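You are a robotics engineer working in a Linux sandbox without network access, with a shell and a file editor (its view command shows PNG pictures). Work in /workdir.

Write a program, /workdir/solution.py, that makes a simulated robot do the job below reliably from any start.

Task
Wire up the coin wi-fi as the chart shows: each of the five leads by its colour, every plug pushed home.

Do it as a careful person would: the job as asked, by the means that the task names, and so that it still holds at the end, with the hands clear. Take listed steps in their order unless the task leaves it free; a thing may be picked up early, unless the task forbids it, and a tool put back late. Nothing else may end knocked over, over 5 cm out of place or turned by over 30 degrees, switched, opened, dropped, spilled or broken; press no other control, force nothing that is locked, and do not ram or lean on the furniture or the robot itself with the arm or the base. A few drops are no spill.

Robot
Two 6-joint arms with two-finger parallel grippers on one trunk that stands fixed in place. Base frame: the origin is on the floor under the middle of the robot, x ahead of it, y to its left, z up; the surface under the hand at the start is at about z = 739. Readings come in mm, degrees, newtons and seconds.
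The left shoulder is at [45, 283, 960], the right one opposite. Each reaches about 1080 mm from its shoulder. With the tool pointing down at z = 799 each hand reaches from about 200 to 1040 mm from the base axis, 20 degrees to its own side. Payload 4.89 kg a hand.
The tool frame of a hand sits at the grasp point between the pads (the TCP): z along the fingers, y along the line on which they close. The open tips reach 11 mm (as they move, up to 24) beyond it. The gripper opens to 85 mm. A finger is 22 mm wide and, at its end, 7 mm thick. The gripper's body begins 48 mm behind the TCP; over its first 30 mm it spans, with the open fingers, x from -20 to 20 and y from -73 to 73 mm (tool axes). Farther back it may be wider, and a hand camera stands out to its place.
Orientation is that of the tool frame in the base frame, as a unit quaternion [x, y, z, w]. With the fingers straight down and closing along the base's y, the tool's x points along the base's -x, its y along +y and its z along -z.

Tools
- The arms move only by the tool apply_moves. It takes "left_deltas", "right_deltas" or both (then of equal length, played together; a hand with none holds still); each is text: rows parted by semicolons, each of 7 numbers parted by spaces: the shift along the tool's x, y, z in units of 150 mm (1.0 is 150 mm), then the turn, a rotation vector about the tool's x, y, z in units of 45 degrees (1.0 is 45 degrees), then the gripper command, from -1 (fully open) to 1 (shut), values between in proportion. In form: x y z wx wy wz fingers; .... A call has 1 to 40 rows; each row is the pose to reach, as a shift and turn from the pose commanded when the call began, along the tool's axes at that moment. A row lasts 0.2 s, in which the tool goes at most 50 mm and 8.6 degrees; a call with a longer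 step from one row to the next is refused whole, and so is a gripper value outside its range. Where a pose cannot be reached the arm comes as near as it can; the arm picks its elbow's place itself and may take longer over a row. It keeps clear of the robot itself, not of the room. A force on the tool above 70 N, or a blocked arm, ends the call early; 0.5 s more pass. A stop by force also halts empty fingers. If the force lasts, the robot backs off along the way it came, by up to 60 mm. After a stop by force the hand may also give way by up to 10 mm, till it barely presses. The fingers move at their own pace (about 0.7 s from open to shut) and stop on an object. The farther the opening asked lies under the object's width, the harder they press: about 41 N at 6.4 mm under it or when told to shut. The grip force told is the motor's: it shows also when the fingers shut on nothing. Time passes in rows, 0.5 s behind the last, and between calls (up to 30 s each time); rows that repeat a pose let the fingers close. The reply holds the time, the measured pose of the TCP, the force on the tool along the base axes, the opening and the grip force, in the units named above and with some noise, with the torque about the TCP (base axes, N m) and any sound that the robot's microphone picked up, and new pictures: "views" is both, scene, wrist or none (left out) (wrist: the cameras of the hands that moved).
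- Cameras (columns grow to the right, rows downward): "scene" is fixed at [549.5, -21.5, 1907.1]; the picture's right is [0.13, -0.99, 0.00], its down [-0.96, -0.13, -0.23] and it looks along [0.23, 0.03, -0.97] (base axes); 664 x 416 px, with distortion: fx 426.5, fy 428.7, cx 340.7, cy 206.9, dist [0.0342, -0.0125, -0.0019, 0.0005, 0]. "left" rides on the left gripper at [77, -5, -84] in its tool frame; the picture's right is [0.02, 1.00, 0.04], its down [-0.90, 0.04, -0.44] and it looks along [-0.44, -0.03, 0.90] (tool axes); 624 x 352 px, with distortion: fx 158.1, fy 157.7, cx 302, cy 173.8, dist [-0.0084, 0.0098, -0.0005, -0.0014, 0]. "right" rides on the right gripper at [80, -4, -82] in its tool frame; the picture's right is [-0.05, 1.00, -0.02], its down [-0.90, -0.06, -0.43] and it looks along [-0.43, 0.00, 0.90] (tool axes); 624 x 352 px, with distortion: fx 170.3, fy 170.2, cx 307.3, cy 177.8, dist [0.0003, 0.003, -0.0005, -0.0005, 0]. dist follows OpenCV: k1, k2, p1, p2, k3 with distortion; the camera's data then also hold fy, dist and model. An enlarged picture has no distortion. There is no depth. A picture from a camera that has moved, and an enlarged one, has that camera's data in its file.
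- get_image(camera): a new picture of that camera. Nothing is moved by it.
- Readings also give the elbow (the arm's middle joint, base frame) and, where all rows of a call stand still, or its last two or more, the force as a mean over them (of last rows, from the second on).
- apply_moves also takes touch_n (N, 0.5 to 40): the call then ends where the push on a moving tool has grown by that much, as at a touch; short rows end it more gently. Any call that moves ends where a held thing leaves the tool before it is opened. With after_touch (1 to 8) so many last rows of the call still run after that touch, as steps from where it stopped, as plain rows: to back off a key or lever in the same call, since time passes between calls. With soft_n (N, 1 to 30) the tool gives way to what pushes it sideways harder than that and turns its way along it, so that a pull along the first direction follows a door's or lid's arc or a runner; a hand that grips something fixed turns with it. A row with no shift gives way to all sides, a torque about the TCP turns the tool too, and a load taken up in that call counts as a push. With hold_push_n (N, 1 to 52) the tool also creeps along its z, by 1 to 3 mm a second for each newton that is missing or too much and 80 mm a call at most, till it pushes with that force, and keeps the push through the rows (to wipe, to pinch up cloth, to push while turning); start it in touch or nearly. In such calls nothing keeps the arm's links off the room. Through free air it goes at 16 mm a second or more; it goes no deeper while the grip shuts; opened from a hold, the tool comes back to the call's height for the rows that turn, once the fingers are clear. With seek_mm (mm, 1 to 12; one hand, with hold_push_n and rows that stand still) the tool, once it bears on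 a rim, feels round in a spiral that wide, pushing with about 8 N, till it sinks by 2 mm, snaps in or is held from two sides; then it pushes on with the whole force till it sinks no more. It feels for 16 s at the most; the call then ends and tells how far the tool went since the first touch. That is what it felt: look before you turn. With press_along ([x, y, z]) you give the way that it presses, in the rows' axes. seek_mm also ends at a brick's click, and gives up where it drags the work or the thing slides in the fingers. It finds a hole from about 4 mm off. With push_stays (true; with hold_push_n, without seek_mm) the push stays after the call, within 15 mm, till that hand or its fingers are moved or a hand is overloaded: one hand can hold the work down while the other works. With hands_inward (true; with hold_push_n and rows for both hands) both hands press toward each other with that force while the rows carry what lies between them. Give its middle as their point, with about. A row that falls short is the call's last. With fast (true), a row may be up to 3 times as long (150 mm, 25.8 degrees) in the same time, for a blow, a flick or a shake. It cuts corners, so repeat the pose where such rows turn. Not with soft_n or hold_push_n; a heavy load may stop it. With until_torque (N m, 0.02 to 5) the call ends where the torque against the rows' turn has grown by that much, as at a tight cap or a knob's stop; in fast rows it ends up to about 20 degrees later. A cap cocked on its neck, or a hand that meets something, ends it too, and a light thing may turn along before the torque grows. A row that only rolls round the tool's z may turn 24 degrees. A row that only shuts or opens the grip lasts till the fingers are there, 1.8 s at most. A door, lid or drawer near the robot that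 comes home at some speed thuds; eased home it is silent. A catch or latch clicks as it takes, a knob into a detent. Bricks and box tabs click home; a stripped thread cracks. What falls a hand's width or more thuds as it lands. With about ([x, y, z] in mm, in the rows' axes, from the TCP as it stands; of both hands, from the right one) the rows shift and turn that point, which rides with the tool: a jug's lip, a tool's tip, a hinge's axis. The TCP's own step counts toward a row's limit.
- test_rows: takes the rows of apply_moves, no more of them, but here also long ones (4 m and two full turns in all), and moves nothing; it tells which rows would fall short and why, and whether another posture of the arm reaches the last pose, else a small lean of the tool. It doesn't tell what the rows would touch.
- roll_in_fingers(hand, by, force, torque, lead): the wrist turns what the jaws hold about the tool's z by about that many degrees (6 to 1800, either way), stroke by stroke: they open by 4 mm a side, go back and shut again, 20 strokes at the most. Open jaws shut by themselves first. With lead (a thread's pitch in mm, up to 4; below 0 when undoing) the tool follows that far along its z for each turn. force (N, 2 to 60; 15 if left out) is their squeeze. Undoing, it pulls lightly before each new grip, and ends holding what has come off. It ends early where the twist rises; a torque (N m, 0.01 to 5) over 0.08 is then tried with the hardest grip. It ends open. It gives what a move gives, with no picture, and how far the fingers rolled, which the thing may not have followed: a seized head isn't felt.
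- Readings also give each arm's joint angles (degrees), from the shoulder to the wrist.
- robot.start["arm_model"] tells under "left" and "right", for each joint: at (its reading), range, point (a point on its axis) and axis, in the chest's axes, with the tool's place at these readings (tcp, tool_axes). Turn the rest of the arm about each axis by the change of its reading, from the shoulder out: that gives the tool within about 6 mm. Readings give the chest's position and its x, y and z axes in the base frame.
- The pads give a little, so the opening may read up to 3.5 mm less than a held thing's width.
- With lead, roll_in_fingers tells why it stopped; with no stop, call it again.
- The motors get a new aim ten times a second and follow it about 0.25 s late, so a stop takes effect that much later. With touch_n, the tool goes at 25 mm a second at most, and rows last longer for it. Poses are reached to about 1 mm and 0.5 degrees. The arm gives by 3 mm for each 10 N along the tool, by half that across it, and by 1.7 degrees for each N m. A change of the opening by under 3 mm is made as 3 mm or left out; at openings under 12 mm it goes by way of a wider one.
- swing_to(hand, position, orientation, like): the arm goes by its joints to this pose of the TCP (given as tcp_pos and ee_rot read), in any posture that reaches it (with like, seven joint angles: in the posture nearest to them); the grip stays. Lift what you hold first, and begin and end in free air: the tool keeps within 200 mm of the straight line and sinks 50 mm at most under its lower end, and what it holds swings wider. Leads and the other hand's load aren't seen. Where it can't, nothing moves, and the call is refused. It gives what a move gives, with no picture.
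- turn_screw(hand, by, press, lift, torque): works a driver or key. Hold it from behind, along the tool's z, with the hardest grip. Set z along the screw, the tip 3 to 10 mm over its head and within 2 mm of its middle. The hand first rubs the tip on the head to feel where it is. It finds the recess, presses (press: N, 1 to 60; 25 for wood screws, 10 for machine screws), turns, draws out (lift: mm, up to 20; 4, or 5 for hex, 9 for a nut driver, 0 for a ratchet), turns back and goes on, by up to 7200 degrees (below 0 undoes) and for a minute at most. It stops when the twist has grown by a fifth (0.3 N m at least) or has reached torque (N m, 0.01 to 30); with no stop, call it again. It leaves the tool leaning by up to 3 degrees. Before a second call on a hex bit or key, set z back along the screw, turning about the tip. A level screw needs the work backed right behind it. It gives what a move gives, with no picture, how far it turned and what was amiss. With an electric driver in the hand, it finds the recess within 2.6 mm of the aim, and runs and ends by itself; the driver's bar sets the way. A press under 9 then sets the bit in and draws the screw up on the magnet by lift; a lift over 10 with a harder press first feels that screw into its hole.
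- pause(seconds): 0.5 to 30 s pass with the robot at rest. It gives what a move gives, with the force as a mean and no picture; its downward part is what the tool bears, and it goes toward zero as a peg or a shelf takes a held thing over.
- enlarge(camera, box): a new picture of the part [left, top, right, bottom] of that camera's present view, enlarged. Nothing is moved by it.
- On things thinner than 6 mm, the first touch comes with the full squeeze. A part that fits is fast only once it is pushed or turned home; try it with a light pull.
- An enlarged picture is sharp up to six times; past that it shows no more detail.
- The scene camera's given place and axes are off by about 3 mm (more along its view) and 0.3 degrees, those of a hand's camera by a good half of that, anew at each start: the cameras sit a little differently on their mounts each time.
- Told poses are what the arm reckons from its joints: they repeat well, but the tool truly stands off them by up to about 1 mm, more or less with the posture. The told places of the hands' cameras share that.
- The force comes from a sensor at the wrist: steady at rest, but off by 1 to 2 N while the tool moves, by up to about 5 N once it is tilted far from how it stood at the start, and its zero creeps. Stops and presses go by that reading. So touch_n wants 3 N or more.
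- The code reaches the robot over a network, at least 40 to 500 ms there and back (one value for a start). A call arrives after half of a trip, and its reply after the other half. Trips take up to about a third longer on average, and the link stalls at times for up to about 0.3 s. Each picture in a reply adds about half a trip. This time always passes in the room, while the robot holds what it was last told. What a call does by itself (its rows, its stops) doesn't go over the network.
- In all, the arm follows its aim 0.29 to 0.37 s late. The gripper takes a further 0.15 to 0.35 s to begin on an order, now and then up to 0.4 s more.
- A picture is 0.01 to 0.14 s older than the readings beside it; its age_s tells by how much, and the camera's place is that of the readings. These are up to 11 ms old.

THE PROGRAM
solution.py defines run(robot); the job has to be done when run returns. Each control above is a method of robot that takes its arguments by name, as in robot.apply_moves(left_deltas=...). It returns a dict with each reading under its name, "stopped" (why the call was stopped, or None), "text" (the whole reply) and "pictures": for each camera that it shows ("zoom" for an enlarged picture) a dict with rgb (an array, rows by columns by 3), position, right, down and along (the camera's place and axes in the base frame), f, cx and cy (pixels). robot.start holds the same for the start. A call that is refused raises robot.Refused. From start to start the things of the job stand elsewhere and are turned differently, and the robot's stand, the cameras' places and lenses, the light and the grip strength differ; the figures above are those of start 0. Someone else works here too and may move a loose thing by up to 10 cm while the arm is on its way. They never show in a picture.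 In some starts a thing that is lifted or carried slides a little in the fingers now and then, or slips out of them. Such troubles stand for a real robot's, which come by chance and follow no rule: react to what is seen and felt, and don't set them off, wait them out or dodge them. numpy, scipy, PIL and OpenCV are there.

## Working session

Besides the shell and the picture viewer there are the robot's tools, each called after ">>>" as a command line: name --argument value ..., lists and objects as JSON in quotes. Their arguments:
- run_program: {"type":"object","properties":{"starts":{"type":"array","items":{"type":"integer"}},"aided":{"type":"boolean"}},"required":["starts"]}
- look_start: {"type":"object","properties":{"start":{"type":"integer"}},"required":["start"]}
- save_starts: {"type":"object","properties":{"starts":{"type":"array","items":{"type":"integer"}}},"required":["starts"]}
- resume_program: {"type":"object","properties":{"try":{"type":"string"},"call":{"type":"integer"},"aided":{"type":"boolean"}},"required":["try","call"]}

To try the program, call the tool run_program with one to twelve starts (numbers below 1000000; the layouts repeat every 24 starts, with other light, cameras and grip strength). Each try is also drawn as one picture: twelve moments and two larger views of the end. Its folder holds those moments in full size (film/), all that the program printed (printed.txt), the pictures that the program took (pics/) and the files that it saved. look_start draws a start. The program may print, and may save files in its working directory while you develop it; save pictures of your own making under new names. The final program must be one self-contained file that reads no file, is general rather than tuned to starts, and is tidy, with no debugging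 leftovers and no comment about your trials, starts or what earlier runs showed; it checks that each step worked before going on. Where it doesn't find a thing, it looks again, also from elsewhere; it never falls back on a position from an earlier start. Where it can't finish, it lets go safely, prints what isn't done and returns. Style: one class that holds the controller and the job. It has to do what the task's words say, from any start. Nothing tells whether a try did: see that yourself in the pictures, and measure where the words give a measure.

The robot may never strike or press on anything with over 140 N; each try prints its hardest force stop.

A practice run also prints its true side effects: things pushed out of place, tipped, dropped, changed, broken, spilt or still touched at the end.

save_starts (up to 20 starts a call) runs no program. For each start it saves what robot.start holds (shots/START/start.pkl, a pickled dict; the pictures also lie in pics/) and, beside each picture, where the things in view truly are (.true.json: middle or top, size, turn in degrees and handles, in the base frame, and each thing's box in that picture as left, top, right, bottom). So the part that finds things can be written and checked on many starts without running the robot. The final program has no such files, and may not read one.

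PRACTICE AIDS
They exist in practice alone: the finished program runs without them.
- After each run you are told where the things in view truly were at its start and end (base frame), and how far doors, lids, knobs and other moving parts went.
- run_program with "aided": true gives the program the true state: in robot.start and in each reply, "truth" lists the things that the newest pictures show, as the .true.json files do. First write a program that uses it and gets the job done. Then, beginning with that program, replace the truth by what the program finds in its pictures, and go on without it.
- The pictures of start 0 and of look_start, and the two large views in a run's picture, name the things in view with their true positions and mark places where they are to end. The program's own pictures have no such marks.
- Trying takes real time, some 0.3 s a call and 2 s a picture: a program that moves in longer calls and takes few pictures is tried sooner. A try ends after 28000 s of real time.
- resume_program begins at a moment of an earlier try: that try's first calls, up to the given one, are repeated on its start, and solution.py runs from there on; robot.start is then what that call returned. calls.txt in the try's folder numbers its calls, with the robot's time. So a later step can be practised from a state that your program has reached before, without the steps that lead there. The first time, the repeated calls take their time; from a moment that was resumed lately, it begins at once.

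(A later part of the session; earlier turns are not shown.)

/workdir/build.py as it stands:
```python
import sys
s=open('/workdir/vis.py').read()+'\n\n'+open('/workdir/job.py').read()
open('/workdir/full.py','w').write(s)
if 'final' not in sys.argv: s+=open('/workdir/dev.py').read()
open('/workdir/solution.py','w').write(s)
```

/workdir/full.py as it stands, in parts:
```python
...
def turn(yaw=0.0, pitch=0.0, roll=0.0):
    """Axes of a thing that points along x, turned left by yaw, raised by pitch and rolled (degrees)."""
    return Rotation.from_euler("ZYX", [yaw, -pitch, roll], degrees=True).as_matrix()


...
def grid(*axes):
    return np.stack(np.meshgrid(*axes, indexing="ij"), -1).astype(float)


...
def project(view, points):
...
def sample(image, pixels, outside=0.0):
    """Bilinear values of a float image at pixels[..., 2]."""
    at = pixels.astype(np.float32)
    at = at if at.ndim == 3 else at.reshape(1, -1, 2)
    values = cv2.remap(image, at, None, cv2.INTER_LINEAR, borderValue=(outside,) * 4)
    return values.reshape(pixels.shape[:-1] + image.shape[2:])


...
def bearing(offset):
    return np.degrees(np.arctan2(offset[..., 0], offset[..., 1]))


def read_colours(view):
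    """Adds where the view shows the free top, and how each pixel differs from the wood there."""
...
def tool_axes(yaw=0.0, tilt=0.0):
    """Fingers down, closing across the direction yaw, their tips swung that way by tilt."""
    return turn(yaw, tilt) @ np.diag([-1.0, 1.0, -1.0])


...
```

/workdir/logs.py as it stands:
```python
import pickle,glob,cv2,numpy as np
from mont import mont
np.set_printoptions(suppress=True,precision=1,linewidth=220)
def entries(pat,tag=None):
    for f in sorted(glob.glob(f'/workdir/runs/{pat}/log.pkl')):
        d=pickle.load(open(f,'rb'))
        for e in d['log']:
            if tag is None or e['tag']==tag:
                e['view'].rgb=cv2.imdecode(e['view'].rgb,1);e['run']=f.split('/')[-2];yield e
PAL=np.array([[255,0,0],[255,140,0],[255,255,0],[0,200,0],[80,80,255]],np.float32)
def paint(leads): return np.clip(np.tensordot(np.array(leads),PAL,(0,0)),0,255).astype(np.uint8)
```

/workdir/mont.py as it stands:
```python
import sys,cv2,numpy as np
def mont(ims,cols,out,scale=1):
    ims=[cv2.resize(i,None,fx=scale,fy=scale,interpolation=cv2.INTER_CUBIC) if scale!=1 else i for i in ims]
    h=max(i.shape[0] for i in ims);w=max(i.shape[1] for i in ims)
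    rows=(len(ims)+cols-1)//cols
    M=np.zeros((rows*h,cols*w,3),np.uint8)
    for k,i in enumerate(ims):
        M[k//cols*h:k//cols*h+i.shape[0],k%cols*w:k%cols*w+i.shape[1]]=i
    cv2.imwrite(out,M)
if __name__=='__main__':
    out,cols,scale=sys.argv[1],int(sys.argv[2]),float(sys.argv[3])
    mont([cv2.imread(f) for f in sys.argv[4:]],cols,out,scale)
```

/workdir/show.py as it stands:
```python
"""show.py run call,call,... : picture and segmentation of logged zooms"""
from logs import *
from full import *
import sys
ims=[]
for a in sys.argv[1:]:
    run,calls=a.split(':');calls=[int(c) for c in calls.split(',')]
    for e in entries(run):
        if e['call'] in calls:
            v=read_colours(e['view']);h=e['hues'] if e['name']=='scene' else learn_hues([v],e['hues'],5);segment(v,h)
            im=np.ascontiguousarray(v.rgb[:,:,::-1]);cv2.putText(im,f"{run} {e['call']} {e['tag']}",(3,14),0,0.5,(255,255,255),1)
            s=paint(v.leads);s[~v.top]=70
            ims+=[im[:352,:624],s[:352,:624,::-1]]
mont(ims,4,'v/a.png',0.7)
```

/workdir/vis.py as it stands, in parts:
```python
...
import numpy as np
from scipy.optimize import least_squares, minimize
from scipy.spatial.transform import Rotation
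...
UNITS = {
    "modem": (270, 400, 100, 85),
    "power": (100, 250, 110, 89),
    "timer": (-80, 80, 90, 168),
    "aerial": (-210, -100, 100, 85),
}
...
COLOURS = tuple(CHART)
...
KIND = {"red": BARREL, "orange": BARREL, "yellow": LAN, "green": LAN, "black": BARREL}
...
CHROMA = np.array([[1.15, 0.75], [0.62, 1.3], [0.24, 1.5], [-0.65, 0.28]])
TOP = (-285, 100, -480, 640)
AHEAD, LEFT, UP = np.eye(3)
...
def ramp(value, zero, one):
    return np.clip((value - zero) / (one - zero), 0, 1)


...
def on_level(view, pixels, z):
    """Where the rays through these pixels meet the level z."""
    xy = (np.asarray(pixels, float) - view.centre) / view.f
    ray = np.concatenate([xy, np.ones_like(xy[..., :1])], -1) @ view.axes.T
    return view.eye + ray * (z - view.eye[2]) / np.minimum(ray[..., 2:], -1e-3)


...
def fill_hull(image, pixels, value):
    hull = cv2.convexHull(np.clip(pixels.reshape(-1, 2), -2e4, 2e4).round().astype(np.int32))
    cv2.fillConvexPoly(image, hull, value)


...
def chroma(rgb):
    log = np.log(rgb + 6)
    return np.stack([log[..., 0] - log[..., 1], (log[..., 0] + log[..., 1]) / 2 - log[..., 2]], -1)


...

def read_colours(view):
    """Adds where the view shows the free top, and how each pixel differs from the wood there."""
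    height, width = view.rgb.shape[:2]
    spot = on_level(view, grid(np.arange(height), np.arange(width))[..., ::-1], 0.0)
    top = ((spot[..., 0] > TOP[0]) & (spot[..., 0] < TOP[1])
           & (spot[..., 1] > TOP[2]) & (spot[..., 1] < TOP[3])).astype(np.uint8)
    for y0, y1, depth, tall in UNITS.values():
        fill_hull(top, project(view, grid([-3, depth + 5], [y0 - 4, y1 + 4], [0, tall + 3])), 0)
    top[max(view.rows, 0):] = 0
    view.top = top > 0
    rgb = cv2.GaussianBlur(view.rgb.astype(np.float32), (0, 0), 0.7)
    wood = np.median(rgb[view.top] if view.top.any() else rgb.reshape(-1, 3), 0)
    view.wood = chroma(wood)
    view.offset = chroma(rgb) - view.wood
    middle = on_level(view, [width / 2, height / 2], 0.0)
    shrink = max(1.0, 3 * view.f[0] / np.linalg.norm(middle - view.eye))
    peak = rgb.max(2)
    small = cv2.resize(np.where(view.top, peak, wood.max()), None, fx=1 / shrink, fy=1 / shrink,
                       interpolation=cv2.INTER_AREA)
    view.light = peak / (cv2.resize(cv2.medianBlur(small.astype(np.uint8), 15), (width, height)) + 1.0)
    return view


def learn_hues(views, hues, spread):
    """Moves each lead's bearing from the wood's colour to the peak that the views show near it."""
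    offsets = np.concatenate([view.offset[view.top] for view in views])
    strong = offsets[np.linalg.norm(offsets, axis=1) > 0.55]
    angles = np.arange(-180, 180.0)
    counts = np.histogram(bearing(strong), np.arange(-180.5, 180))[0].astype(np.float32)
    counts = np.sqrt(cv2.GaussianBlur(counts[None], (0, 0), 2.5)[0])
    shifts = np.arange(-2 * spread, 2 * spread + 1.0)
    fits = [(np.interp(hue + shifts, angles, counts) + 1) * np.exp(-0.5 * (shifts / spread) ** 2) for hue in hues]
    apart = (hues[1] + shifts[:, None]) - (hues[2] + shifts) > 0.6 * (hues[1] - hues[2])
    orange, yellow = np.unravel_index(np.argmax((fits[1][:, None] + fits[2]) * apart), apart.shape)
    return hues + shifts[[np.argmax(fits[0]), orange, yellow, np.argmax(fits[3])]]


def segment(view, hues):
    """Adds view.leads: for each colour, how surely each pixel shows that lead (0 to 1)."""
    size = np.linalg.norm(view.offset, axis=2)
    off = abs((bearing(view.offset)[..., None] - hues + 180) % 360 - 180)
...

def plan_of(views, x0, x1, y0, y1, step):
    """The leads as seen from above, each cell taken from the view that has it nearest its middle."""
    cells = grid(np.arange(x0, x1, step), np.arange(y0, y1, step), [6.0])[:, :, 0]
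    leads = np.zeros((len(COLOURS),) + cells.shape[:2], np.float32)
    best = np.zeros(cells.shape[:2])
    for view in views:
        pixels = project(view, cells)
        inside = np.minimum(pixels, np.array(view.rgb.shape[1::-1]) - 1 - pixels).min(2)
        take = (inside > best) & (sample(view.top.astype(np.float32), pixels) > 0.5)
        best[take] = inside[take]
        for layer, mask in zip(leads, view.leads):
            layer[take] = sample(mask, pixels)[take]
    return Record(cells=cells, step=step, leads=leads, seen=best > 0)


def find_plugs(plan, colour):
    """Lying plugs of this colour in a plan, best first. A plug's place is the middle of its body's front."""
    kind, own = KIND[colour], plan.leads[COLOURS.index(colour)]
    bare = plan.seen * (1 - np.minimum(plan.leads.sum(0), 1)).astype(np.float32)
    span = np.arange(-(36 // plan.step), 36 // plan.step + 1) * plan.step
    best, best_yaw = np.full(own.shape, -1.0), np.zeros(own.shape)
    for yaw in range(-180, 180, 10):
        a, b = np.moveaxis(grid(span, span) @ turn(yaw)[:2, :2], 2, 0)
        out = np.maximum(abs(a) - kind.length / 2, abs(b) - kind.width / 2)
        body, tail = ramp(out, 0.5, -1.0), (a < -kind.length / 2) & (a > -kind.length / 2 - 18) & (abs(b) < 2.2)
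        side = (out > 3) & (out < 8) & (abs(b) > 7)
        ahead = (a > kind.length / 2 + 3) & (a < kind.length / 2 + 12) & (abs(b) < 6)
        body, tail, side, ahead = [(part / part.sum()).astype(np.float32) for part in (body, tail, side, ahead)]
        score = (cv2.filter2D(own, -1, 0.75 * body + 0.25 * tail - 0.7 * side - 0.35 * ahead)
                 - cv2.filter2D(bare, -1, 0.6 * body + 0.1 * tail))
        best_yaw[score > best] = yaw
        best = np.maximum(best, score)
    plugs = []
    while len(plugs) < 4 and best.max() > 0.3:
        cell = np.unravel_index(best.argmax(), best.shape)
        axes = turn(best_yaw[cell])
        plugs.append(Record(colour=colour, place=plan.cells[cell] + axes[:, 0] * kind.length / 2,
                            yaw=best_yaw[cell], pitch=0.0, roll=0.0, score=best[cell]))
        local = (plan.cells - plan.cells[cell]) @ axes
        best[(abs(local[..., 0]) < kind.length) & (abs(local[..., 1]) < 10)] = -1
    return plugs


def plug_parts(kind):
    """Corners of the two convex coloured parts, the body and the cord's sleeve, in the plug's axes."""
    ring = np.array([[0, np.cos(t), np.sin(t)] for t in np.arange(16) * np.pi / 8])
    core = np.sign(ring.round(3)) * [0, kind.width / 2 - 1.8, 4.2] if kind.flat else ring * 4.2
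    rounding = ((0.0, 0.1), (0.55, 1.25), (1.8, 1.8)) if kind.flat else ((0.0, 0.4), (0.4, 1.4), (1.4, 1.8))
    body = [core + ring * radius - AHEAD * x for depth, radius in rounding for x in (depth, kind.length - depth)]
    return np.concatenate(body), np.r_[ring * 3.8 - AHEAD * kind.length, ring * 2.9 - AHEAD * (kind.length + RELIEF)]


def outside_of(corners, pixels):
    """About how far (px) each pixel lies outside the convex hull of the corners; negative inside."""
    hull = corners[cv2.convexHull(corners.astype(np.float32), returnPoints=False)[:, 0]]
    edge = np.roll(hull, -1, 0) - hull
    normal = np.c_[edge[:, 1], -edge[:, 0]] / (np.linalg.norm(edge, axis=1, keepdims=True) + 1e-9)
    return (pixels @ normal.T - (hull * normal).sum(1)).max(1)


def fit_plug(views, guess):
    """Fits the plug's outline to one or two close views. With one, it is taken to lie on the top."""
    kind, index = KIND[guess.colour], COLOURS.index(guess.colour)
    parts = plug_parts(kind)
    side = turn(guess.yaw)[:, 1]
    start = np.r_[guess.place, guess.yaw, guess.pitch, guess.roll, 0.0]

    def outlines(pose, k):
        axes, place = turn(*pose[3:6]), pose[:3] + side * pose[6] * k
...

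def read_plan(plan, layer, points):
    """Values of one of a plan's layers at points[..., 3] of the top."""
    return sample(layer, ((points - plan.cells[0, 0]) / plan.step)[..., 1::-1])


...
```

```bash
cd /workdir && cat > t10.py <<'E'
from logs import *
from full import *
import sys,collections
S=collections.defaultdict(lambda:collections.defaultdict(list))
for e in entries(sys.argv[1]):
    if e['tag'] not in('survey','look_closely'): continue
    if e['name']=='scene' and e['call']>60: continue
    v=read_colours(e['view']);k=(e['run'][4:],e['name'][0]);size=np.linalg.norm(v.offset,axis=2)
    S[k]['n'].append(np.percentile(size[v.top],80));S[k]['w'].append(np.median(v.rgb[v.top],0))
    for t in e['truth']:
        if t['centre'][2]>12: continue
        P=grid(np.arange(-8,9,2.),[-2,0,2],[4]).reshape(-1,3)@turn(t['yaw']).T+t['centre']
        px=project(v,P)
        if sample(v.top.astype(np.float32),px).min()<1: continue
        if e['name']=='scene':
            # register
            m=np.where(v.top,size if t['colour']!='black' else 1-v.light,0).astype(np.float32);sh=grid(np.arange(-12,13),np.arange(-12,13)).reshape(-1,2)
            px=px+sh[np.argmax(sample(m,px[None]+sh[:,None]).mean(1))]
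        S[k][t['colour']].append(np.c_[sample(v.offset,px),sample(v.light.astype(np.float32),px)])
for k,d in S.items():
    s=f"{k[0]} {k[1]} wood{np.mean(d['w'],0).round().astype(int)} n{np.max(d['n']):.2f}"
    for c in ('orange','yellow','black'):
        if d[c]:
            X=np.concatenate(d[c]);m=np.linalg.norm(X[:,:2],axis=1);b=bearing(X[:,:2])
            s+=f" |{c[0]} m{np.percentile(m,15):.2f}/{np.median(m):.2f} h{np.percentile(b,15):.0f}/{np.percentile(b,85):.0f} L{np.percentile(X[:,2],15):.2f}/{np.percentile(X[:,2],85):.2f}"
    print(s)
E
python t10.py '010_*'
```

```text
start25 s wood[208 158 134] n0.04 |o m0.50/0.75 h15/25 L1.09/1.28 |y m0.55/0.66 h-21/0 L0.92/1.26 |b m0.22/0.32 h-143/-139 L0.32/0.44
start25 l wood[169 125 105] n0.07 |o m0.41/0.64 h9/19 L1.15/1.26 |y m0.62/0.69 h-19/-10 L1.27/1.40 |b m0.30/0.37 h-144/-137 L0.30/0.39
start25 r wood[198 141 119] n0.06 |o m0.35/0.65 h5/20 L1.21/1.35 |b m0.20/0.35 h-142/-138 L0.39/0.54
start27 s wood[211 162 134] n0.03 |o m0.74/0.86 h17/20 L1.22/1.29 |y m0.67/0.77 h-12/-5 L1.19/1.34 |b m0.16/0.27 h-147/-136 L0.28/0.40
start27 r wood[178 144 123] n0.07 |o m0.73/0.81 h17/21 L1.19/1.31 |y m0.71/0.75 h-13/-2 L1.21/1.39 |b m0.28/0.31 h-141/-136 L0.31/0.49
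start27 l wood[179 139 117] n0.06 |o m0.99/1.08 h19/21 L1.40/1.46 |y m0.80/0.96 h-10/-2 L1.29/1.48 |b m0.21/0.29 h-144/-136 L0.30/0.52
start29 s wood[239 177  97] n0.08 |o m0.74/1.04 h9/17 L1.09/1.19 |y m1.04/1.25 h-16/-10 L1.19/1.27 |b m0.41/0.61 h-168/-160 L0.35/0.43
start29 r wood[213 156  85] n0.09 |o m0.53/0.94 h9/16 L1.20/1.41 |y m1.00/1.39 h-14/-3 L1.28/1.54 |b m0.58/0.65 h-162/-159 L0.37/0.51
start29 l wood[202 150  82] n0.08 |y m1.02/1.06 h-13/-12 L1.32/1.35
start30 s wood[211 173 127] n0.04 |o m0.54/0.66 h27/36 L1.17/1.43 |y m0.44/0.50 h-23/-2 L1.22/1.32 |b m0.19/0.33 h-166/-158 L0.36/0.48
start30 r wood[192 143 100] n0.06 |o m0.41/0.51 h29/31 L1.35/1.49 |y m0.50/0.65 h-15/0 L1.31/1.58 |b m0.19/0.32 h-168/46 L0.37/1.05
start30 l wood[218 169 118] n0.08 |o m0.36/0.41 h25/28 L1.24/1.34 |y m0.37/0.49 h-40/-20 L1.19/1.27 |b m0.15/0.31 h-168/43 L0.34/0.87
start32 s wood[220 170  84] n0.07 |o m0.44/0.63 h26/33 L0.94/1.20 |y m0.33/0.58 h-21/12 L0.84/1.16 |b m0.43/0.68 h-171/-165 L0.28/0.38
start32 r wood[221 170  87] n0.19 |o m0.24/0.62 h-8/34 L1.01/1.21 |y m0.28/0.31 h-54/-29 L1.10/1.21 |b m0.43/0.66 h-171/-165 L0.31/0.47
start32 l wood[246 187  93] n0.13 |y m0.30/0.34 h-42/-31 L1.09/1.19
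start42 s wood[192 156 118] n0.04 |o m1.16/1.60 h11/13 L1.32/1.46 |y m1.30/1.36 h-7/-5 L1.32/1.43 |b m0.25/0.36 h-152/-146 L0.30/0.43
start42 r wood[151 120  87] n0.06 |o m1.07/1.92 h10/14 L1.34/1.64 |y m1.16/2.45 h-6/-0 L1.22/1.65 |b m0.39/0.43 h-149/-146 L0.31/0.42
start42 l wood[152 120  85] n0.04
```

```bash
cd /workdir && python - <<'E'
s=open('vis.py').read()
a=s.index('def read_colours');b=s.index('def plan_of')
s=s[:a]+'''def read_colours(view):
    """Adds where the view shows the free top, and how each pixel differs from the wood round it."""
    height, width = view.rgb.shape[:2]
    spot = on_level(view, grid(np.arange(height), np.arange(width))[..., ::-1], 0.0)
    top = ((spot[..., 0] > TOP[0]) & (spot[..., 0] < TOP[1])
           & (spot[..., 1] > TOP[2]) & (spot[..., 1] < TOP[3])).astype(np.uint8)
    for y0, y1, depth, tall in UNITS.values():
        fill_hull(top, project(view, grid([-2, depth + 5], [y0 - 4, y1 + 4], [0, tall + 3])), 0)
    top[max(view.rows, 0):] = 0
    view.top = top > 0
    view.scale = np.linalg.norm(spot[height // 2, width // 2] - view.eye) / view.f[0]
    rgb = cv2.GaussianBlur(view.rgb.astype(np.float32), (0, 0), 0.7)
    wood = np.median(rgb[view.top] if view.top.any() else rgb.reshape(-1, 3), 0)
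    shrink = min(1.0, view.scale / 3)
    small = cv2.resize(np.where(view.top[..., None], rgb, wood), None, fx=shrink, fy=shrink,
                       interpolation=cv2.INTER_AREA)
    around = cv2.medianBlur(small.round().astype(np.uint8), 21).astype(np.float32)
    around = cv2.resize(cv2.GaussianBlur(around, (0, 0), 1.5), (width, height))
    view.wood = chroma(wood)
    view.offset = chroma(rgb) - chroma(around)
    view.hue = bearing(view.offset) + 12 * ramp(rgb[..., 0], 244, 253) * (view.offset[..., 1] > 0)
    view.light = rgb.max(2) / (around.max(2) + 1)
    return view


def learn_hues(views, hues, spread):
    """Moves each lead's bearing from the wood's colour to the peak that the views show near it."""
    strong = np.concatenate([view.hue[view.top & (np.linalg.norm(view.offset, axis=2) > 0.5)] for view in views])
    angles = np.arange(-180, 180.0)
    counts = np.histogram(strong, np.arange(-180.5, 180))[0].astype(np.float32)
    counts = np.sqrt(cv2.GaussianBlur(counts[None], (0, 0), 2.5)[0])
    shifts = np.arange(-2 * spread, 2 * spread + 1.0)
    fits = [(np.interp(hue + shifts, angles, counts) + 1) * np.exp(-0.5 * (shifts / spread) ** 2) for hue in hues]
    apart = (hues[1] + shifts[:, None]) - (hues[2] + shifts) > 0.6 * (hues[1] - hues[2])
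    orange, yellow = np.unravel_index(np.argmax((fits[1][:, None] + fits[2]) * apart), apart.shape)
    return hues + shifts[[np.argmax(fits[0]), orange, yellow, np.argmax(fits[3])]]


def segment(view, hues):
    """Adds view.leads: for each colour, how surely each pixel shows that lead (0 to 1)."""
    size = np.linalg.norm(view.offset, axis=2)
    off = (view.hue[..., None] - hues + 180) % 360 - 180
    glare = 30 * ramp(size, 0.6, 0.3) * ramp(view.light, 0.95, 1.05)
    off[..., 2] += np.clip(-off[..., 2], 0, glare)
    nearest, near = abs(off).argmin(2), ramp(abs(off).min(2), 45, 30) * ramp(view.light, 0.2, 0.35)
    leads = []
    for k, least in enumerate((0.3, 0.19, 0.18, 0.36)):
        sizes = size[view.top & (nearest == k) & (near > 0.5) & (size > 1.3 * least)]
        half = np.clip(0.5 * np.percentile(sizes, 60), least, 0.42) if len(sizes) > 30 else 0.4
        leads.append(ramp(size / half, 0.65, 1.35) * near * (nearest == k))
    greyer = -(view.offset @ view.wood) / (view.wood @ view.wood)
    core = (ramp(view.light, 0.7, 0.55) * ramp(greyer, 0.2, 0.45) * (1 - sum(leads))).astype(np.float32)
    spread = cv2.getStructuringElement(cv2.MORPH_ELLIPSE, (2 * int(0.5 + 1.3 / view.scale) + 1,) * 2)
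    leads.append(cv2.dilate(core, spread) * ramp(view.light, 0.78, 0.58) * (1 - sum(leads)))
    view.leads = [(mask * view.top).astype(np.float32) for mask in leads]
    return view


'''+s[b:]
a=s.index('def find_plugs');b=s.index('def plug_parts')
s=s[:a]+'''def find_plugs(plan, colour):
    """Lying plugs of this colour in a plan, best first. A plug's place is the middle of its body's front."""
    kind, own = KIND[colour], plan.leads[COLOURS.index(colour)]
    others = np.minimum(plan.leads.sum(0) - own, 1)
    bare = (plan.seen * (1 - np.minimum(own + others, 1))).astype(np.float32)
    span = np.arange(-(40 // plan.step), 40 // plan.step + 1) * plan.step
    end = kind.length / 2 + (kind.nose if colour == "black" else 4)
    best, best_yaw = np.full(own.shape, -1.0), np.zeros(own.shape)
    for yaw in range(-180, 180, 10):
        a, b = np.moveaxis(grid(span, span) @ turn(yaw)[:2, :2], 2, 0)
        out = np.maximum(abs(a) - kind.length / 2, abs(b) - kind.width / 2)
        body, tail = ramp(out, 0.5, -1.0), (a < -kind.length / 2) & (a > -kind.length / 2 - 20) & (abs(b) < 2.4)
        side = (out > 3) & (out < 8) & (abs(b) > 7)
        ahead = (a > end) & (a < end + 10) & (abs(b) < 8)
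        body, tail, side, ahead = [(part / part.sum()).astype(np.float32) for part in (body, tail, side, ahead)]
        shown = cv2.filter2D(own, -1, body)
        score = (0.7 * shown + cv2.filter2D(own, -1, 0.3 * tail - 0.5 * side - 0.9 * ahead)
                 + cv2.filter2D(others, -1, 0.3 * body + 0.1 * tail) * ramp(shown, 0.25, 0.5)
                 - cv2.filter2D(bare, -1, 0.5 * body + 0.1 * tail))
        best_yaw[score > best] = yaw
        best = np.maximum(best, score)
    plugs = []
    while len(plugs) < 4 and best.max() > 0.25:
        cell = np.unravel_index(best.argmax(), best.shape)
        axes = turn(best_yaw[cell])
        plugs.append(Record(colour=colour, place=plan.cells[cell] + axes[:, 0] * kind.length / 2,
                            yaw=best_yaw[cell], score=best[cell]))
        local = (plan.cells - plan.cells[cell]) @ axes
        best[(abs(local[..., 0] + 5) < kind.length + 5) & (abs(local[..., 1]) < kind.width - 1)] = -1
    return plugs


'''+s[b:]
a=s.index('def fit_plug');b=s.index('def read_plan')
s=s[:a]+'''def fit_lying(view, guess):
    """Fits the outline of a plug that lies on the top to a close view."""
    kind, own = KIND[guess.colour], view.leads[COLOURS.index(guess.colour)]
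    parts = plug_parts(kind)
    trust = (view.top * (1 - 0.8 * np.clip(sum(view.leads) - own, 0, 1))).astype(np.float32)

    def outlines(change):
        return [project(view, part @ turn(guess.yaw + change[2]).T + guess.place + [*change[:2], 0]) for part in parts]

    def outside(change, pixels):
        return np.minimum(*[outside_of(outline, pixels) for outline in outlines(change)]) * view.scale

    change = np.zeros(3)
    for soft, band in ((1.5, 5.0), (0.6, 2.5)):
        corners = np.concatenate(outlines(change))
        low, high = corners.min(0) - band / view.scale, corners.max(0) + band / view.scale
        pixels = grid(np.arange(low[0], high[0]), np.arange(low[1], high[1])).reshape(-1, 2)
        pixels = pixels[abs(outside(change, pixels)) < band]
        shown, weight = sample(own, pixels), sample(trust, pixels)
        change = least_squares(lambda c: weight * (0.5 - 0.5 * np.tanh(outside(c, pixels) / soft) - shown),
                               change, x_scale=[1, 1, 3], max_nfev=25, ftol=1e-4).x
    return Record(colour=guess.colour, place=guess.place + [*change[:2], 0], yaw=guess.yaw + change[2],
                  score=guess.score)


def fit_held(view, colour, hues, held):
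    """Fits the held plug's outline, in a view told in the tool frame, starting from how it was held before.
    A hold is the plug's front in the tool frame and the tool's tilt that makes the plug level."""
    kind = KIND[colour]
    rgb = cv2.GaussianBlur(view.rgb.astype(np.float32), (0, 0), 0.8)
    wood = np.median(rgb[:len(rgb) // 5].reshape(-1, 3), 0)
    if colour == "black":
        own = ramp(np.log((rgb[..., :2].sum(2) + 6) / wood[:2].sum()), -0.1, -1.2)
    else:
        hue = np.radians(hues[COLOURS.index(colour)])
        offset = chroma(rgb) - chroma(wood)
        own = ramp(offset @ [np.sin(hue), np.cos(hue)] - 0.5 * abs(offset @ [np.cos(hue), -np.sin(hue)]), 0.1, 0.7)
    border = 400
    own = cv2.copyMakeBorder(own.astype(np.float32), *[border] * 4, cv2.BORDER_REPLICATE)
    body, sleeve = plug_parts(kind)
    cord = np.r_[sleeve[16:] * [1, 0.8, 0.8], sleeve[16:] * [1, 1.2, 1.2] - 6 * AHEAD]
    pads = grid([3 - kind.length, -4], [-12, 12], [-3, 3]).reshape(-1, 3)
    pivot, tilt = held.front - 18 * tool_axes(0, held.tilt)[0], held.tilt
    for turns, reach in ((np.arange(-27, 28, 3.0), 7.0), (np.arange(-3, 3.1, 0.75), 1.0)):
        scale = (pivot - view.eye) @ view.axes[:, 2] / view.f[0]
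        margin, tried = int(reach / scale), []
        for level in tilt + turns:
            outlines = [project(view, (part + 18 * AHEAD) @ tool_axes(0, level) + pivot)
                        for part in (body, sleeve, cord, pads)]
            corners = np.concatenate(outlines[:2]).astype(int)
            low, high = corners.min(0) - 8, corners.max(0) + 8
            pixels = grid(np.arange(low[1], high[1]), np.arange(low[0], high[0]))[..., ::-1]
            out = [outside_of(outline, pixels) * scale for outline in outlines]
            edge = np.minimum(out[0], out[1])
            pattern = (-edge * np.exp(-0.5 * (edge / 0.35) ** 2) * ramp(out[2], 0, 0.4)
                       * np.where(out[3] > 0, 1, 0 if colour == "black" else 0.25))
            inner, outer = np.maximum(pattern, 0), np.maximum(-pattern, 0)
            first, last = low + border - margin, high + border + margin
            match = cv2.matchTemplate(own[first[1]:last[1], first[0]:last[0]],
                                      (inner / inner.sum() - outer / outer.sum()).astype(np.float32), cv2.TM_CCORR)
            _, score, _, at = cv2.minMaxLoc(match)
            tried.append((score * (1 - 0.004 * abs(level - held.tilt)), level, np.subtract(at, margin) * scale))
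        score, tilt, shift = max(tried, key=lambda each: each[0])
        sight = (pivot - view.eye) / np.linalg.norm(pivot - view.eye)
        shift = view.axes[:, :2] @ shift
        pivot = pivot + shift - sight * (shift @ sight)
    return Record(front=pivot + 18 * tool_axes(0, tilt)[0], tilt=tilt, score=score)


'''+s[b:]
s=s.replace("return (pixels @ normal.T - (hull * normal).sum(1)).max(1)","return (pixels @ normal.T - (hull * normal).sum(1)).max(-1)")
open('vis.py','w').write(s)
E
python build.py; python show.py 010_start25:232,52 010_start30:283,278,279 010_start32:152,216,217
cat > t11.py <<'E'
from logs import *
from full import *
import sys,collections,itertools
def judge(e,V,plan,lim):
    out=[]
    for c in COLOURS:
        T=[t for t in e['truth'] if t['colour']==c]
        seen=[on_level(v,project(v,t['centre']),6.) for t in T for v in V[:1]]
        P=find_plugs(plan,c);used=set()
        for p in P:
            cen=p.place-turn(p.yaw)[:,0]*14.5
            k=[i for i,t in enumerate(T) if np.linalg.norm(seen[i]-cen)<lim and i not in used and (abs((p.yaw-t['yaw']+180)%360-180)<35 or t['centre'][2]>25)]
            if k: used.add(k[0])
            if k and T[k[0]]['centre'][2]>25: continue
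            out.append((c[0],p.score,bool(k),cen.round()))
        for i,t in enumerate(T):
            if i not in used and t['centre'][2]<25 and read_plan(plan,cv2.erode(plan.seen.astype(np.float32),np.ones((int(24/plan.step),)*2)),t['centre'][None])[0]>.5: out.append((c[0],0,True,t['centre'].round()))
    return out
E=list(entries(sys.argv[1]));hues={}
for (run,tag,name),g in itertools.groupby(E,key=lambda e:(e['run'],e['tag'],e['name'])):
    g=list(g)
    if tag=='survey' and name=='scene':
        g=g[:4];V=[read_colours(e['view']) for e in g]
        if run not in hues: hues[run]=learn_hues(V,bearing(CHROMA-np.mean([v.wood for v in V],0)),8)
        elif len(sys.argv)>2 and np.random.rand()>float(sys.argv[2]): continue
        plan=plan_of([segment(v,hues[run]) for v in V],-300,90,-480,640,1.5)
        T={(t['colour'],tuple(t['centre'].round(-1))):t for e in g for t in e['truth']};e=dict(g[0],truth=list(T.values()));lim=22
    elif tag=='look_closely':
        e=g[0];v=read_colours(e['view']);segment(v,learn_hues([v],hues[run],5));x,y=e['plug'].place[:2];V=[v];plan=plan_of(V,x-70,x+50,y-60,y+60,1.0);lim=10
    else: continue
    bad=[f"{'T' if ok else 'F'}{c}{s:.2f}@{p[0]:.0f},{p[1]:.0f}" for c,s,ok,p in judge(e,V,plan,lim) if (ok and s<0.62) or (not ok and s>0.36)]
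    if bad: print(run[4:],name[0],e['call'],*bad)
E
time python t11.py '010_*' 0.35
```

```text
Still running in the background as job /tmp/bash_jobs.1000/de42c02653a9 (pid 2954).
```

View /workdir/v/a.png

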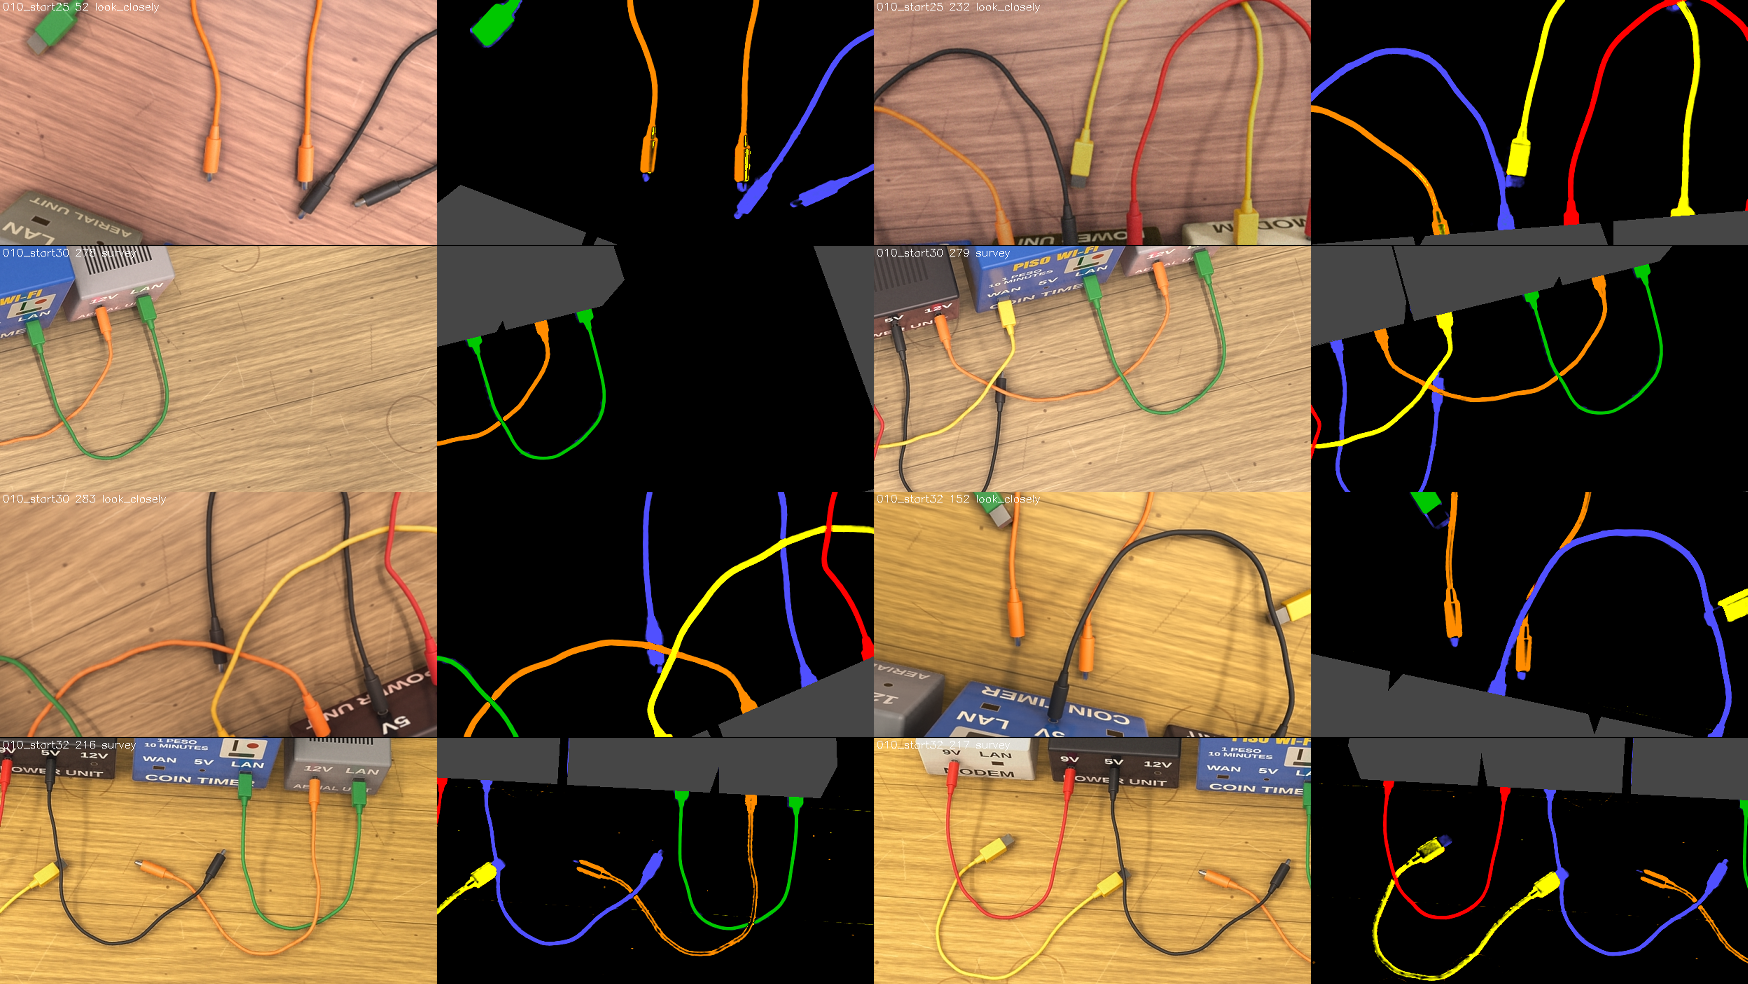

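```bash
J=/tmp/bash_jobs.1000/de42c02653a9; cat $J/stdout $J/stderr | tail; ps aux --sort=-%cpu | head -4 | cut -c1-160; free -m
```

```text
USER       PID %CPU %MEM    VSZ   RSS TTY      STAT START   TIME COMMAND
agent     3101 20.0  0.0   7112  2468 ?        R    06:02   0:00 ps aux --sort=-%cpu
root        50  4.2  0.0      0     0 ?        R    04:23   4:10 [kswapd0]
               total        used        free      shared  buff/cache   available
Mem:            3984        3900          84          13          41          84
Swap:              0           0           0
```

```bash
kill -- -$(cat /tmp/bash_jobs.1000/de42c02653a9/pid); sleep 2; cd /workdir && sed -i "s/e\['view'\].rgb=cv2.imdecode(e\['view'\].rgb,1);e\['run'\]=f.split('\/')\[-2\];yield e/yield dict(e,run=f.split('\/')[-2],view=type(e['view'])(**{**vars(e['view']),'rgb':cv2.imdecode(e['view'].rgb,1)}))/" logs.py && sed -i 's/E=list(entries(sys.argv\[1\]))/E=entries(sys.argv[1])/' t11.py && grep yield logs.py && time timeout 400 python t11.py '010_*' 0.3
```

```text
                yield dict(e,run=f.split('/')[-2],view=type(e['view'])(**{**vars(e['view']),'rgb':cv2.imdecode(e['view'].rgb,1)}))
real	6m40.009s
user	6m35.739s
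sys	0m1.176s
```

View /workdir/v/a.png

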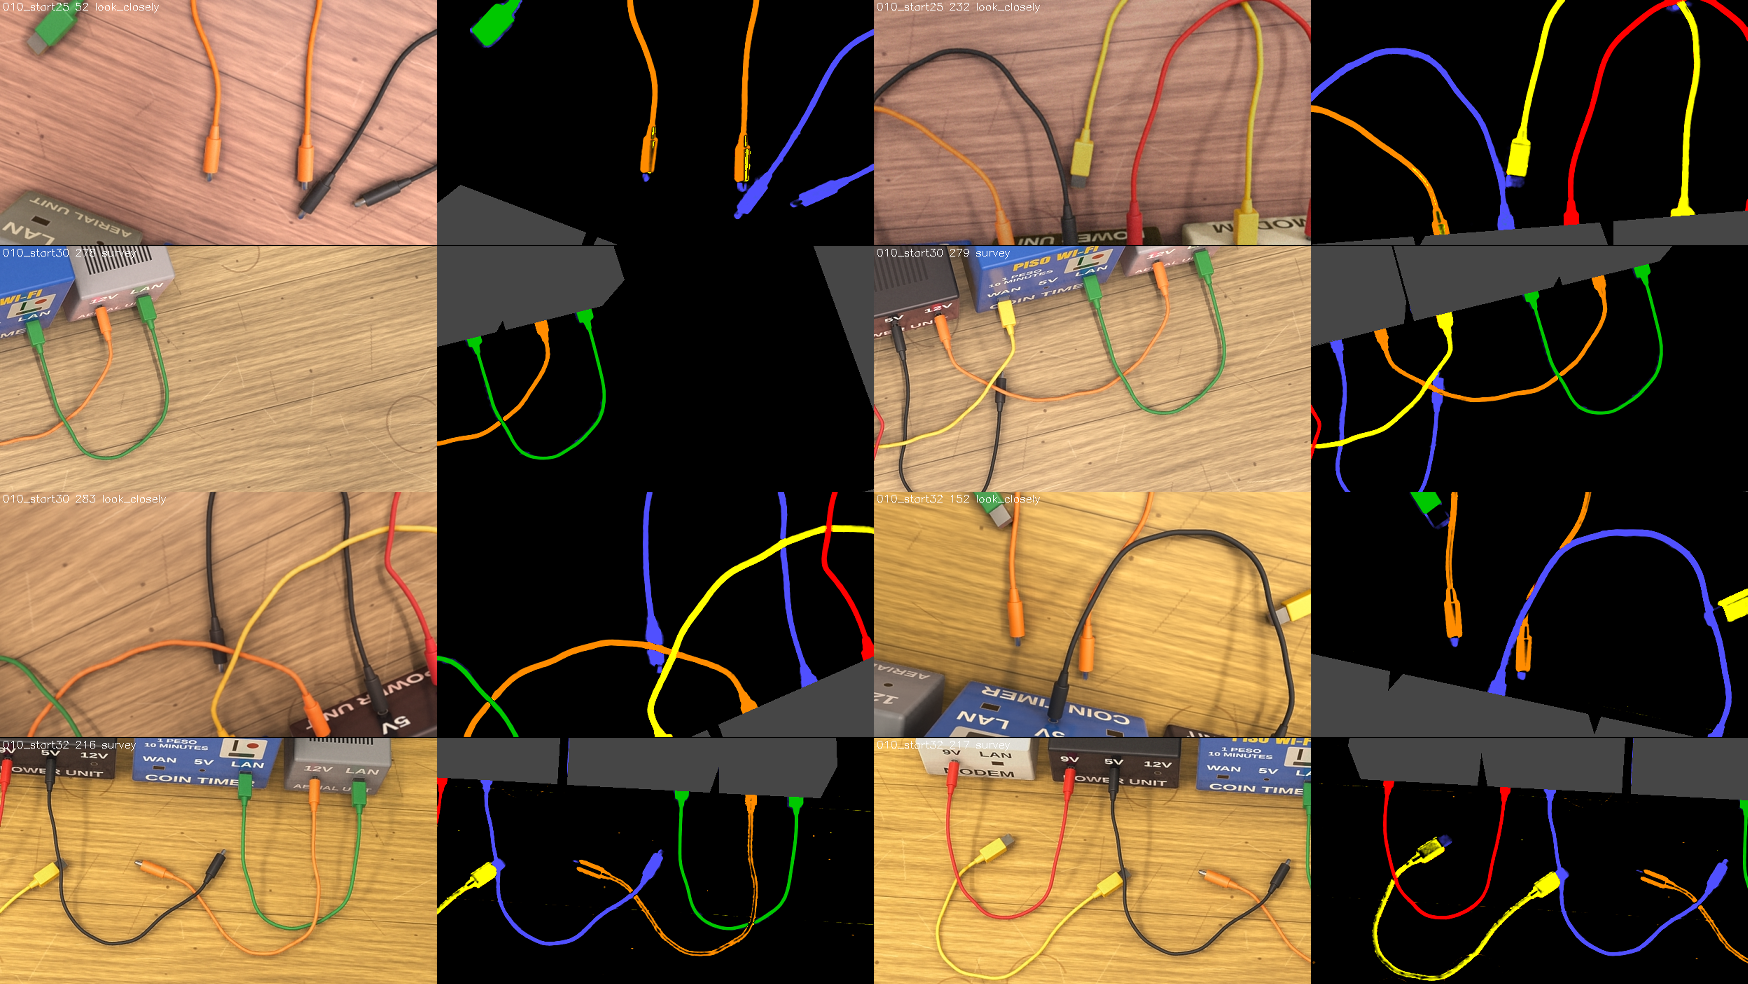

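```bash
cd /workdir && python - <<'E'
s=open('vis.py').read()
a=s.index('def find_plugs');b=s.index('def plug_parts')
s=s[:a]+'''def find_plugs(plan, colour):
    """Lying plugs of this colour in a plan, best first. A plug's place is the middle of its body's front."""
    kind, own = KIND[colour], plan.leads[COLOURS.index(colour)]
    others = np.minimum(plan.leads.sum(0) - own, 1)
    bare = (plan.seen * (1 - np.minimum(own + others, 1))).astype(np.float32)
    dense = cv2.GaussianBlur(own, (0, 0), 4 / plan.step)
    cells = np.nonzero(dense > max(0.2, np.sort(dense, None)[-1500]))
    half, yaws = int(38 / plan.step), np.arange(-180, 180, 7.5)
    span = grid(*[np.arange(-half, half + 1) * plan.step] * 2).reshape(-1, 2)
    a, b = np.transpose([span @ turn(yaw)[:2, :2] for yaw in yaws], (2, 1, 0))
    out = np.maximum(abs(a) - kind.length / 2, abs(b) - kind.width / 2)
    end = kind.length / 2 + (kind.nose if colour == "black" else 4)
    body, tail, side, ahead = [(part / part.sum(0)).astype(np.float32) for part in (
        ramp(out, 0.5, -1.0), (a < -kind.length / 2) & (a > -kind.length / 2 - 20) & (abs(b) < 2.4),
        (out > 3) & (out < 8) & (abs(b) > 7), (a > end) & (a < end + 10) & (abs(b) < 8))]
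    own, others, bare = [sliding_window_view(np.pad(layer, half), (2 * half + 1,) * 2)[cells].reshape(-1, len(span))
                         for layer in (own, others, bare)]
    score = (own @ (0.7 * body + 0.3 * tail - 0.5 * side - 0.9 * ahead) - bare @ (0.5 * body + 0.1 * tail)
             + others @ (0.3 * body + 0.1 * tail) * ramp(own @ body, 0.25, 0.5))
    plugs, middles = [], plan.cells[cells]
    while len(plugs) < 4 and score.max(initial=0) > 0.25:
        cell, k = np.unravel_index(score.argmax(), score.shape)
        axes = turn(yaws[k])
        plugs.append(Record(colour=colour, place=middles[cell] + axes[:, 0] * kind.length / 2, yaw=yaws[k],
                            score=score[cell, k]))
        local = (middles - middles[cell]) @ axes
        score[(abs(local[:, 0] + 5) < kind.length + 5) & (abs(local[:, 1]) < kind.width - 1)] = 0
    return plugs


'''+s[b:]
s=s.replace("from scipy.optimize","from numpy.lib.stride_tricks import sliding_window_view\nfrom scipy.optimize")
s=s.replace('''    greyer = -(view.offset''','''    shine = (view.light > 1.0) * (1 - sum(leads))
    for k, lead in enumerate(leads):
        leads[k] = np.maximum(lead, shine * cv2.morphologyEx(lead.astype(np.float32), cv2.MORPH_CLOSE, disc(view, 2.5)))
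    greyer = -(view.offset''')
s=s.replace('''    spread = cv2.getStructuringElement(cv2.MORPH_ELLIPSE, (2 * int(0.5 + 1.3 / view.scale) + 1,) * 2)
    leads.append(cv2.dilate(core, spread) * ramp(view.light, 0.78, 0.58) * (1 - sum(leads)))
''','''    leads.append(cv2.dilate(core, disc(view, 1.3)) * ramp(view.light, 0.78, 0.58) * ramp(sum(leads), 1, 0))
''').replace("(1 - sum(leads))).astype(np.float32)","ramp(sum(leads), 1, 0)).astype(np.float32)")
s=s.replace('''def segment(view, hues):''','''def disc(view, radius):
    return cv2.getStructuringElement(cv2.MORPH_ELLIPSE, (2 * int(0.5 + radius / view.scale) + 1,) * 2)


def segment(view, hues):''')
open('vis.py','w').write(s)
E
python build.py; time timeout 500 python -u t11.py '010_*' 0.3
```

```text
start25 r 52 To0.38@-122,-2
start25 s 90 Fb0.46@-81,190
start25 l 95 Fb0.37@-131,48
start25 s 115 Fb0.46@-81,190 Fb0.37@23,86
start25 l 232 Fr0.65@-13,230 Fb0.71@-18,173 Fb0.44@-57,175
start25 s 245 Fb0.39@15,84
start25 s 295 Fb0.39@15,84 Fb0.37@57,84
start27 s 20 Fb0.53@23,86 Fb0.42@61,87
start27 s 97 Fb0.54@23,86 Fb0.44@61,86
start27 l 102 Fo0.47@-20,-140
start27 r 219 Fb0.45@-75,2
start27 s 232 Fb0.55@20,86 Fb0.46@58,86
start27 l 297 Fo0.53@-11,124
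start29 s 19 Fb0.39@64,93
start29 s 121 Fo0.53@-157,21 Fb0.72@-18,183 Fb0.55@-162,23 Fb0.40@60,93
start29 r 126 Fo0.53@-107,-24
start29 s 214 Fb0.75@-18,183 Fb0.49@-157,207 Fb0.39@60,93
start29 r 219 Fo0.77@-18,124 Fb0.74@-18,178
start29 r 226 Fo0.76@-18,122 Fb0.74@-18,178
start29 s 228 Fb0.75@-20,183 Fb0.49@-157,207 Fb0.40@60,93
start29 r 233 Fo0.76@-18,122 Fb0.74@-18,178
start29 s 244 Fb0.72@-18,183 Fb0.49@-157,207 Fb0.40@60,93
start29 r 249 Fb0.67@-13,181
start29 r 291 Fb0.48@-119,-10
start29 r 316 Fy0.38@-152,211
start30 s 19 Fo0.42@-172,-99
start30 l 77 Ty0.51@-90,220
start30 l 102 Tr0.50@-130,328
start30 r 166 Fb0.59@-12,170
start30 s 186 Fo0.41@-95,73 Fb0.63@-100,193 Fb0.39@-154,205
start30 s 211 Fo0.42@-96,73 Fb0.43@-91,190
start30 s 235 Fo0.42@-96,73 Fb0.43@-91,190
start30 l 240 Fb0.38@-99,188
start30 s 278 Fo0.37@-96,75
start30 r 283 Fo0.40@-99,72
start32 s 72 Fb0.51@-114,159
start32 s 97 Fb0.51@-114,159
start32 r 102 Fo0.75@-77,-49
start32 s 122 Fb0.52@-111,159
start32 s 147 Fb0.51@-111,159
start32 r 152 Fb0.68@-14,1 Fb0.40@-80,9
start32 s 165 Fb0.50@-117,164 Fb0.37@-168,62
start32 r 170 Fb0.69@-110,-5 Tb0.00@-109,-5
start32 r 195 Fb0.50@-94,-15
start32 s 215 Fb0.48@-113,158
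start32 r 230 Fo0.64@-16,-128 Fg0.69@-14,-186
start32 r 247 Fb0.47@-113,159
start32 r 282 Fo0.63@-18,-128 Fg0.71@-13,-186
start32 r 299 Fo0.64@-16,-128 Fg0.69@-13,-186
start32 r 316 Fg0.69@-13,-186
start32 r 333 Fo0.54@-15,-128 Fg0.72@-16,-186
start32 r 350 Fo0.60@-15,-128 Fg0.70@-14,-186
start32 r 367 Fg0.71@-14,-186
start32 r 384 Fo0.58@-17,-128 Fg0.71@-14,-186
start32 r 401 Fo0.60@-17,-128 Fg0.70@-14,-186
start32 r 418 Fo0.57@-14,-128 Fg0.70@-14,-186
start32 r 435 Fo0.59@-17,-128 Fg0.71@-14,-186
start32 r 452 Fo0.65@-18,-128 Fg0.71@-16,-186
start32 r 469 Fo0.61@-18,-128 Fg0.69@-15,-186
start32 r 486 Fo0.58@-14,-128 Fg0.71@-14,-186
start32 r 503 Fo0.58@-14,-128 Fg0.68@-16,-186
start42 r 75 To0.00@-55,-153 Fy0.69@-54,-152
start42 s 120 Fb0.37@-147,111
start42 s 138 Fr0.40@-142,224
start42 r 243 Fy0.40@-170,122 Fb0.45@-143,111
start42 r 268 Fo0.37@-79,88 Fb0.40@-137,119
real	0m45.877s
user	1m3.423s
sys	0m1.878s
```

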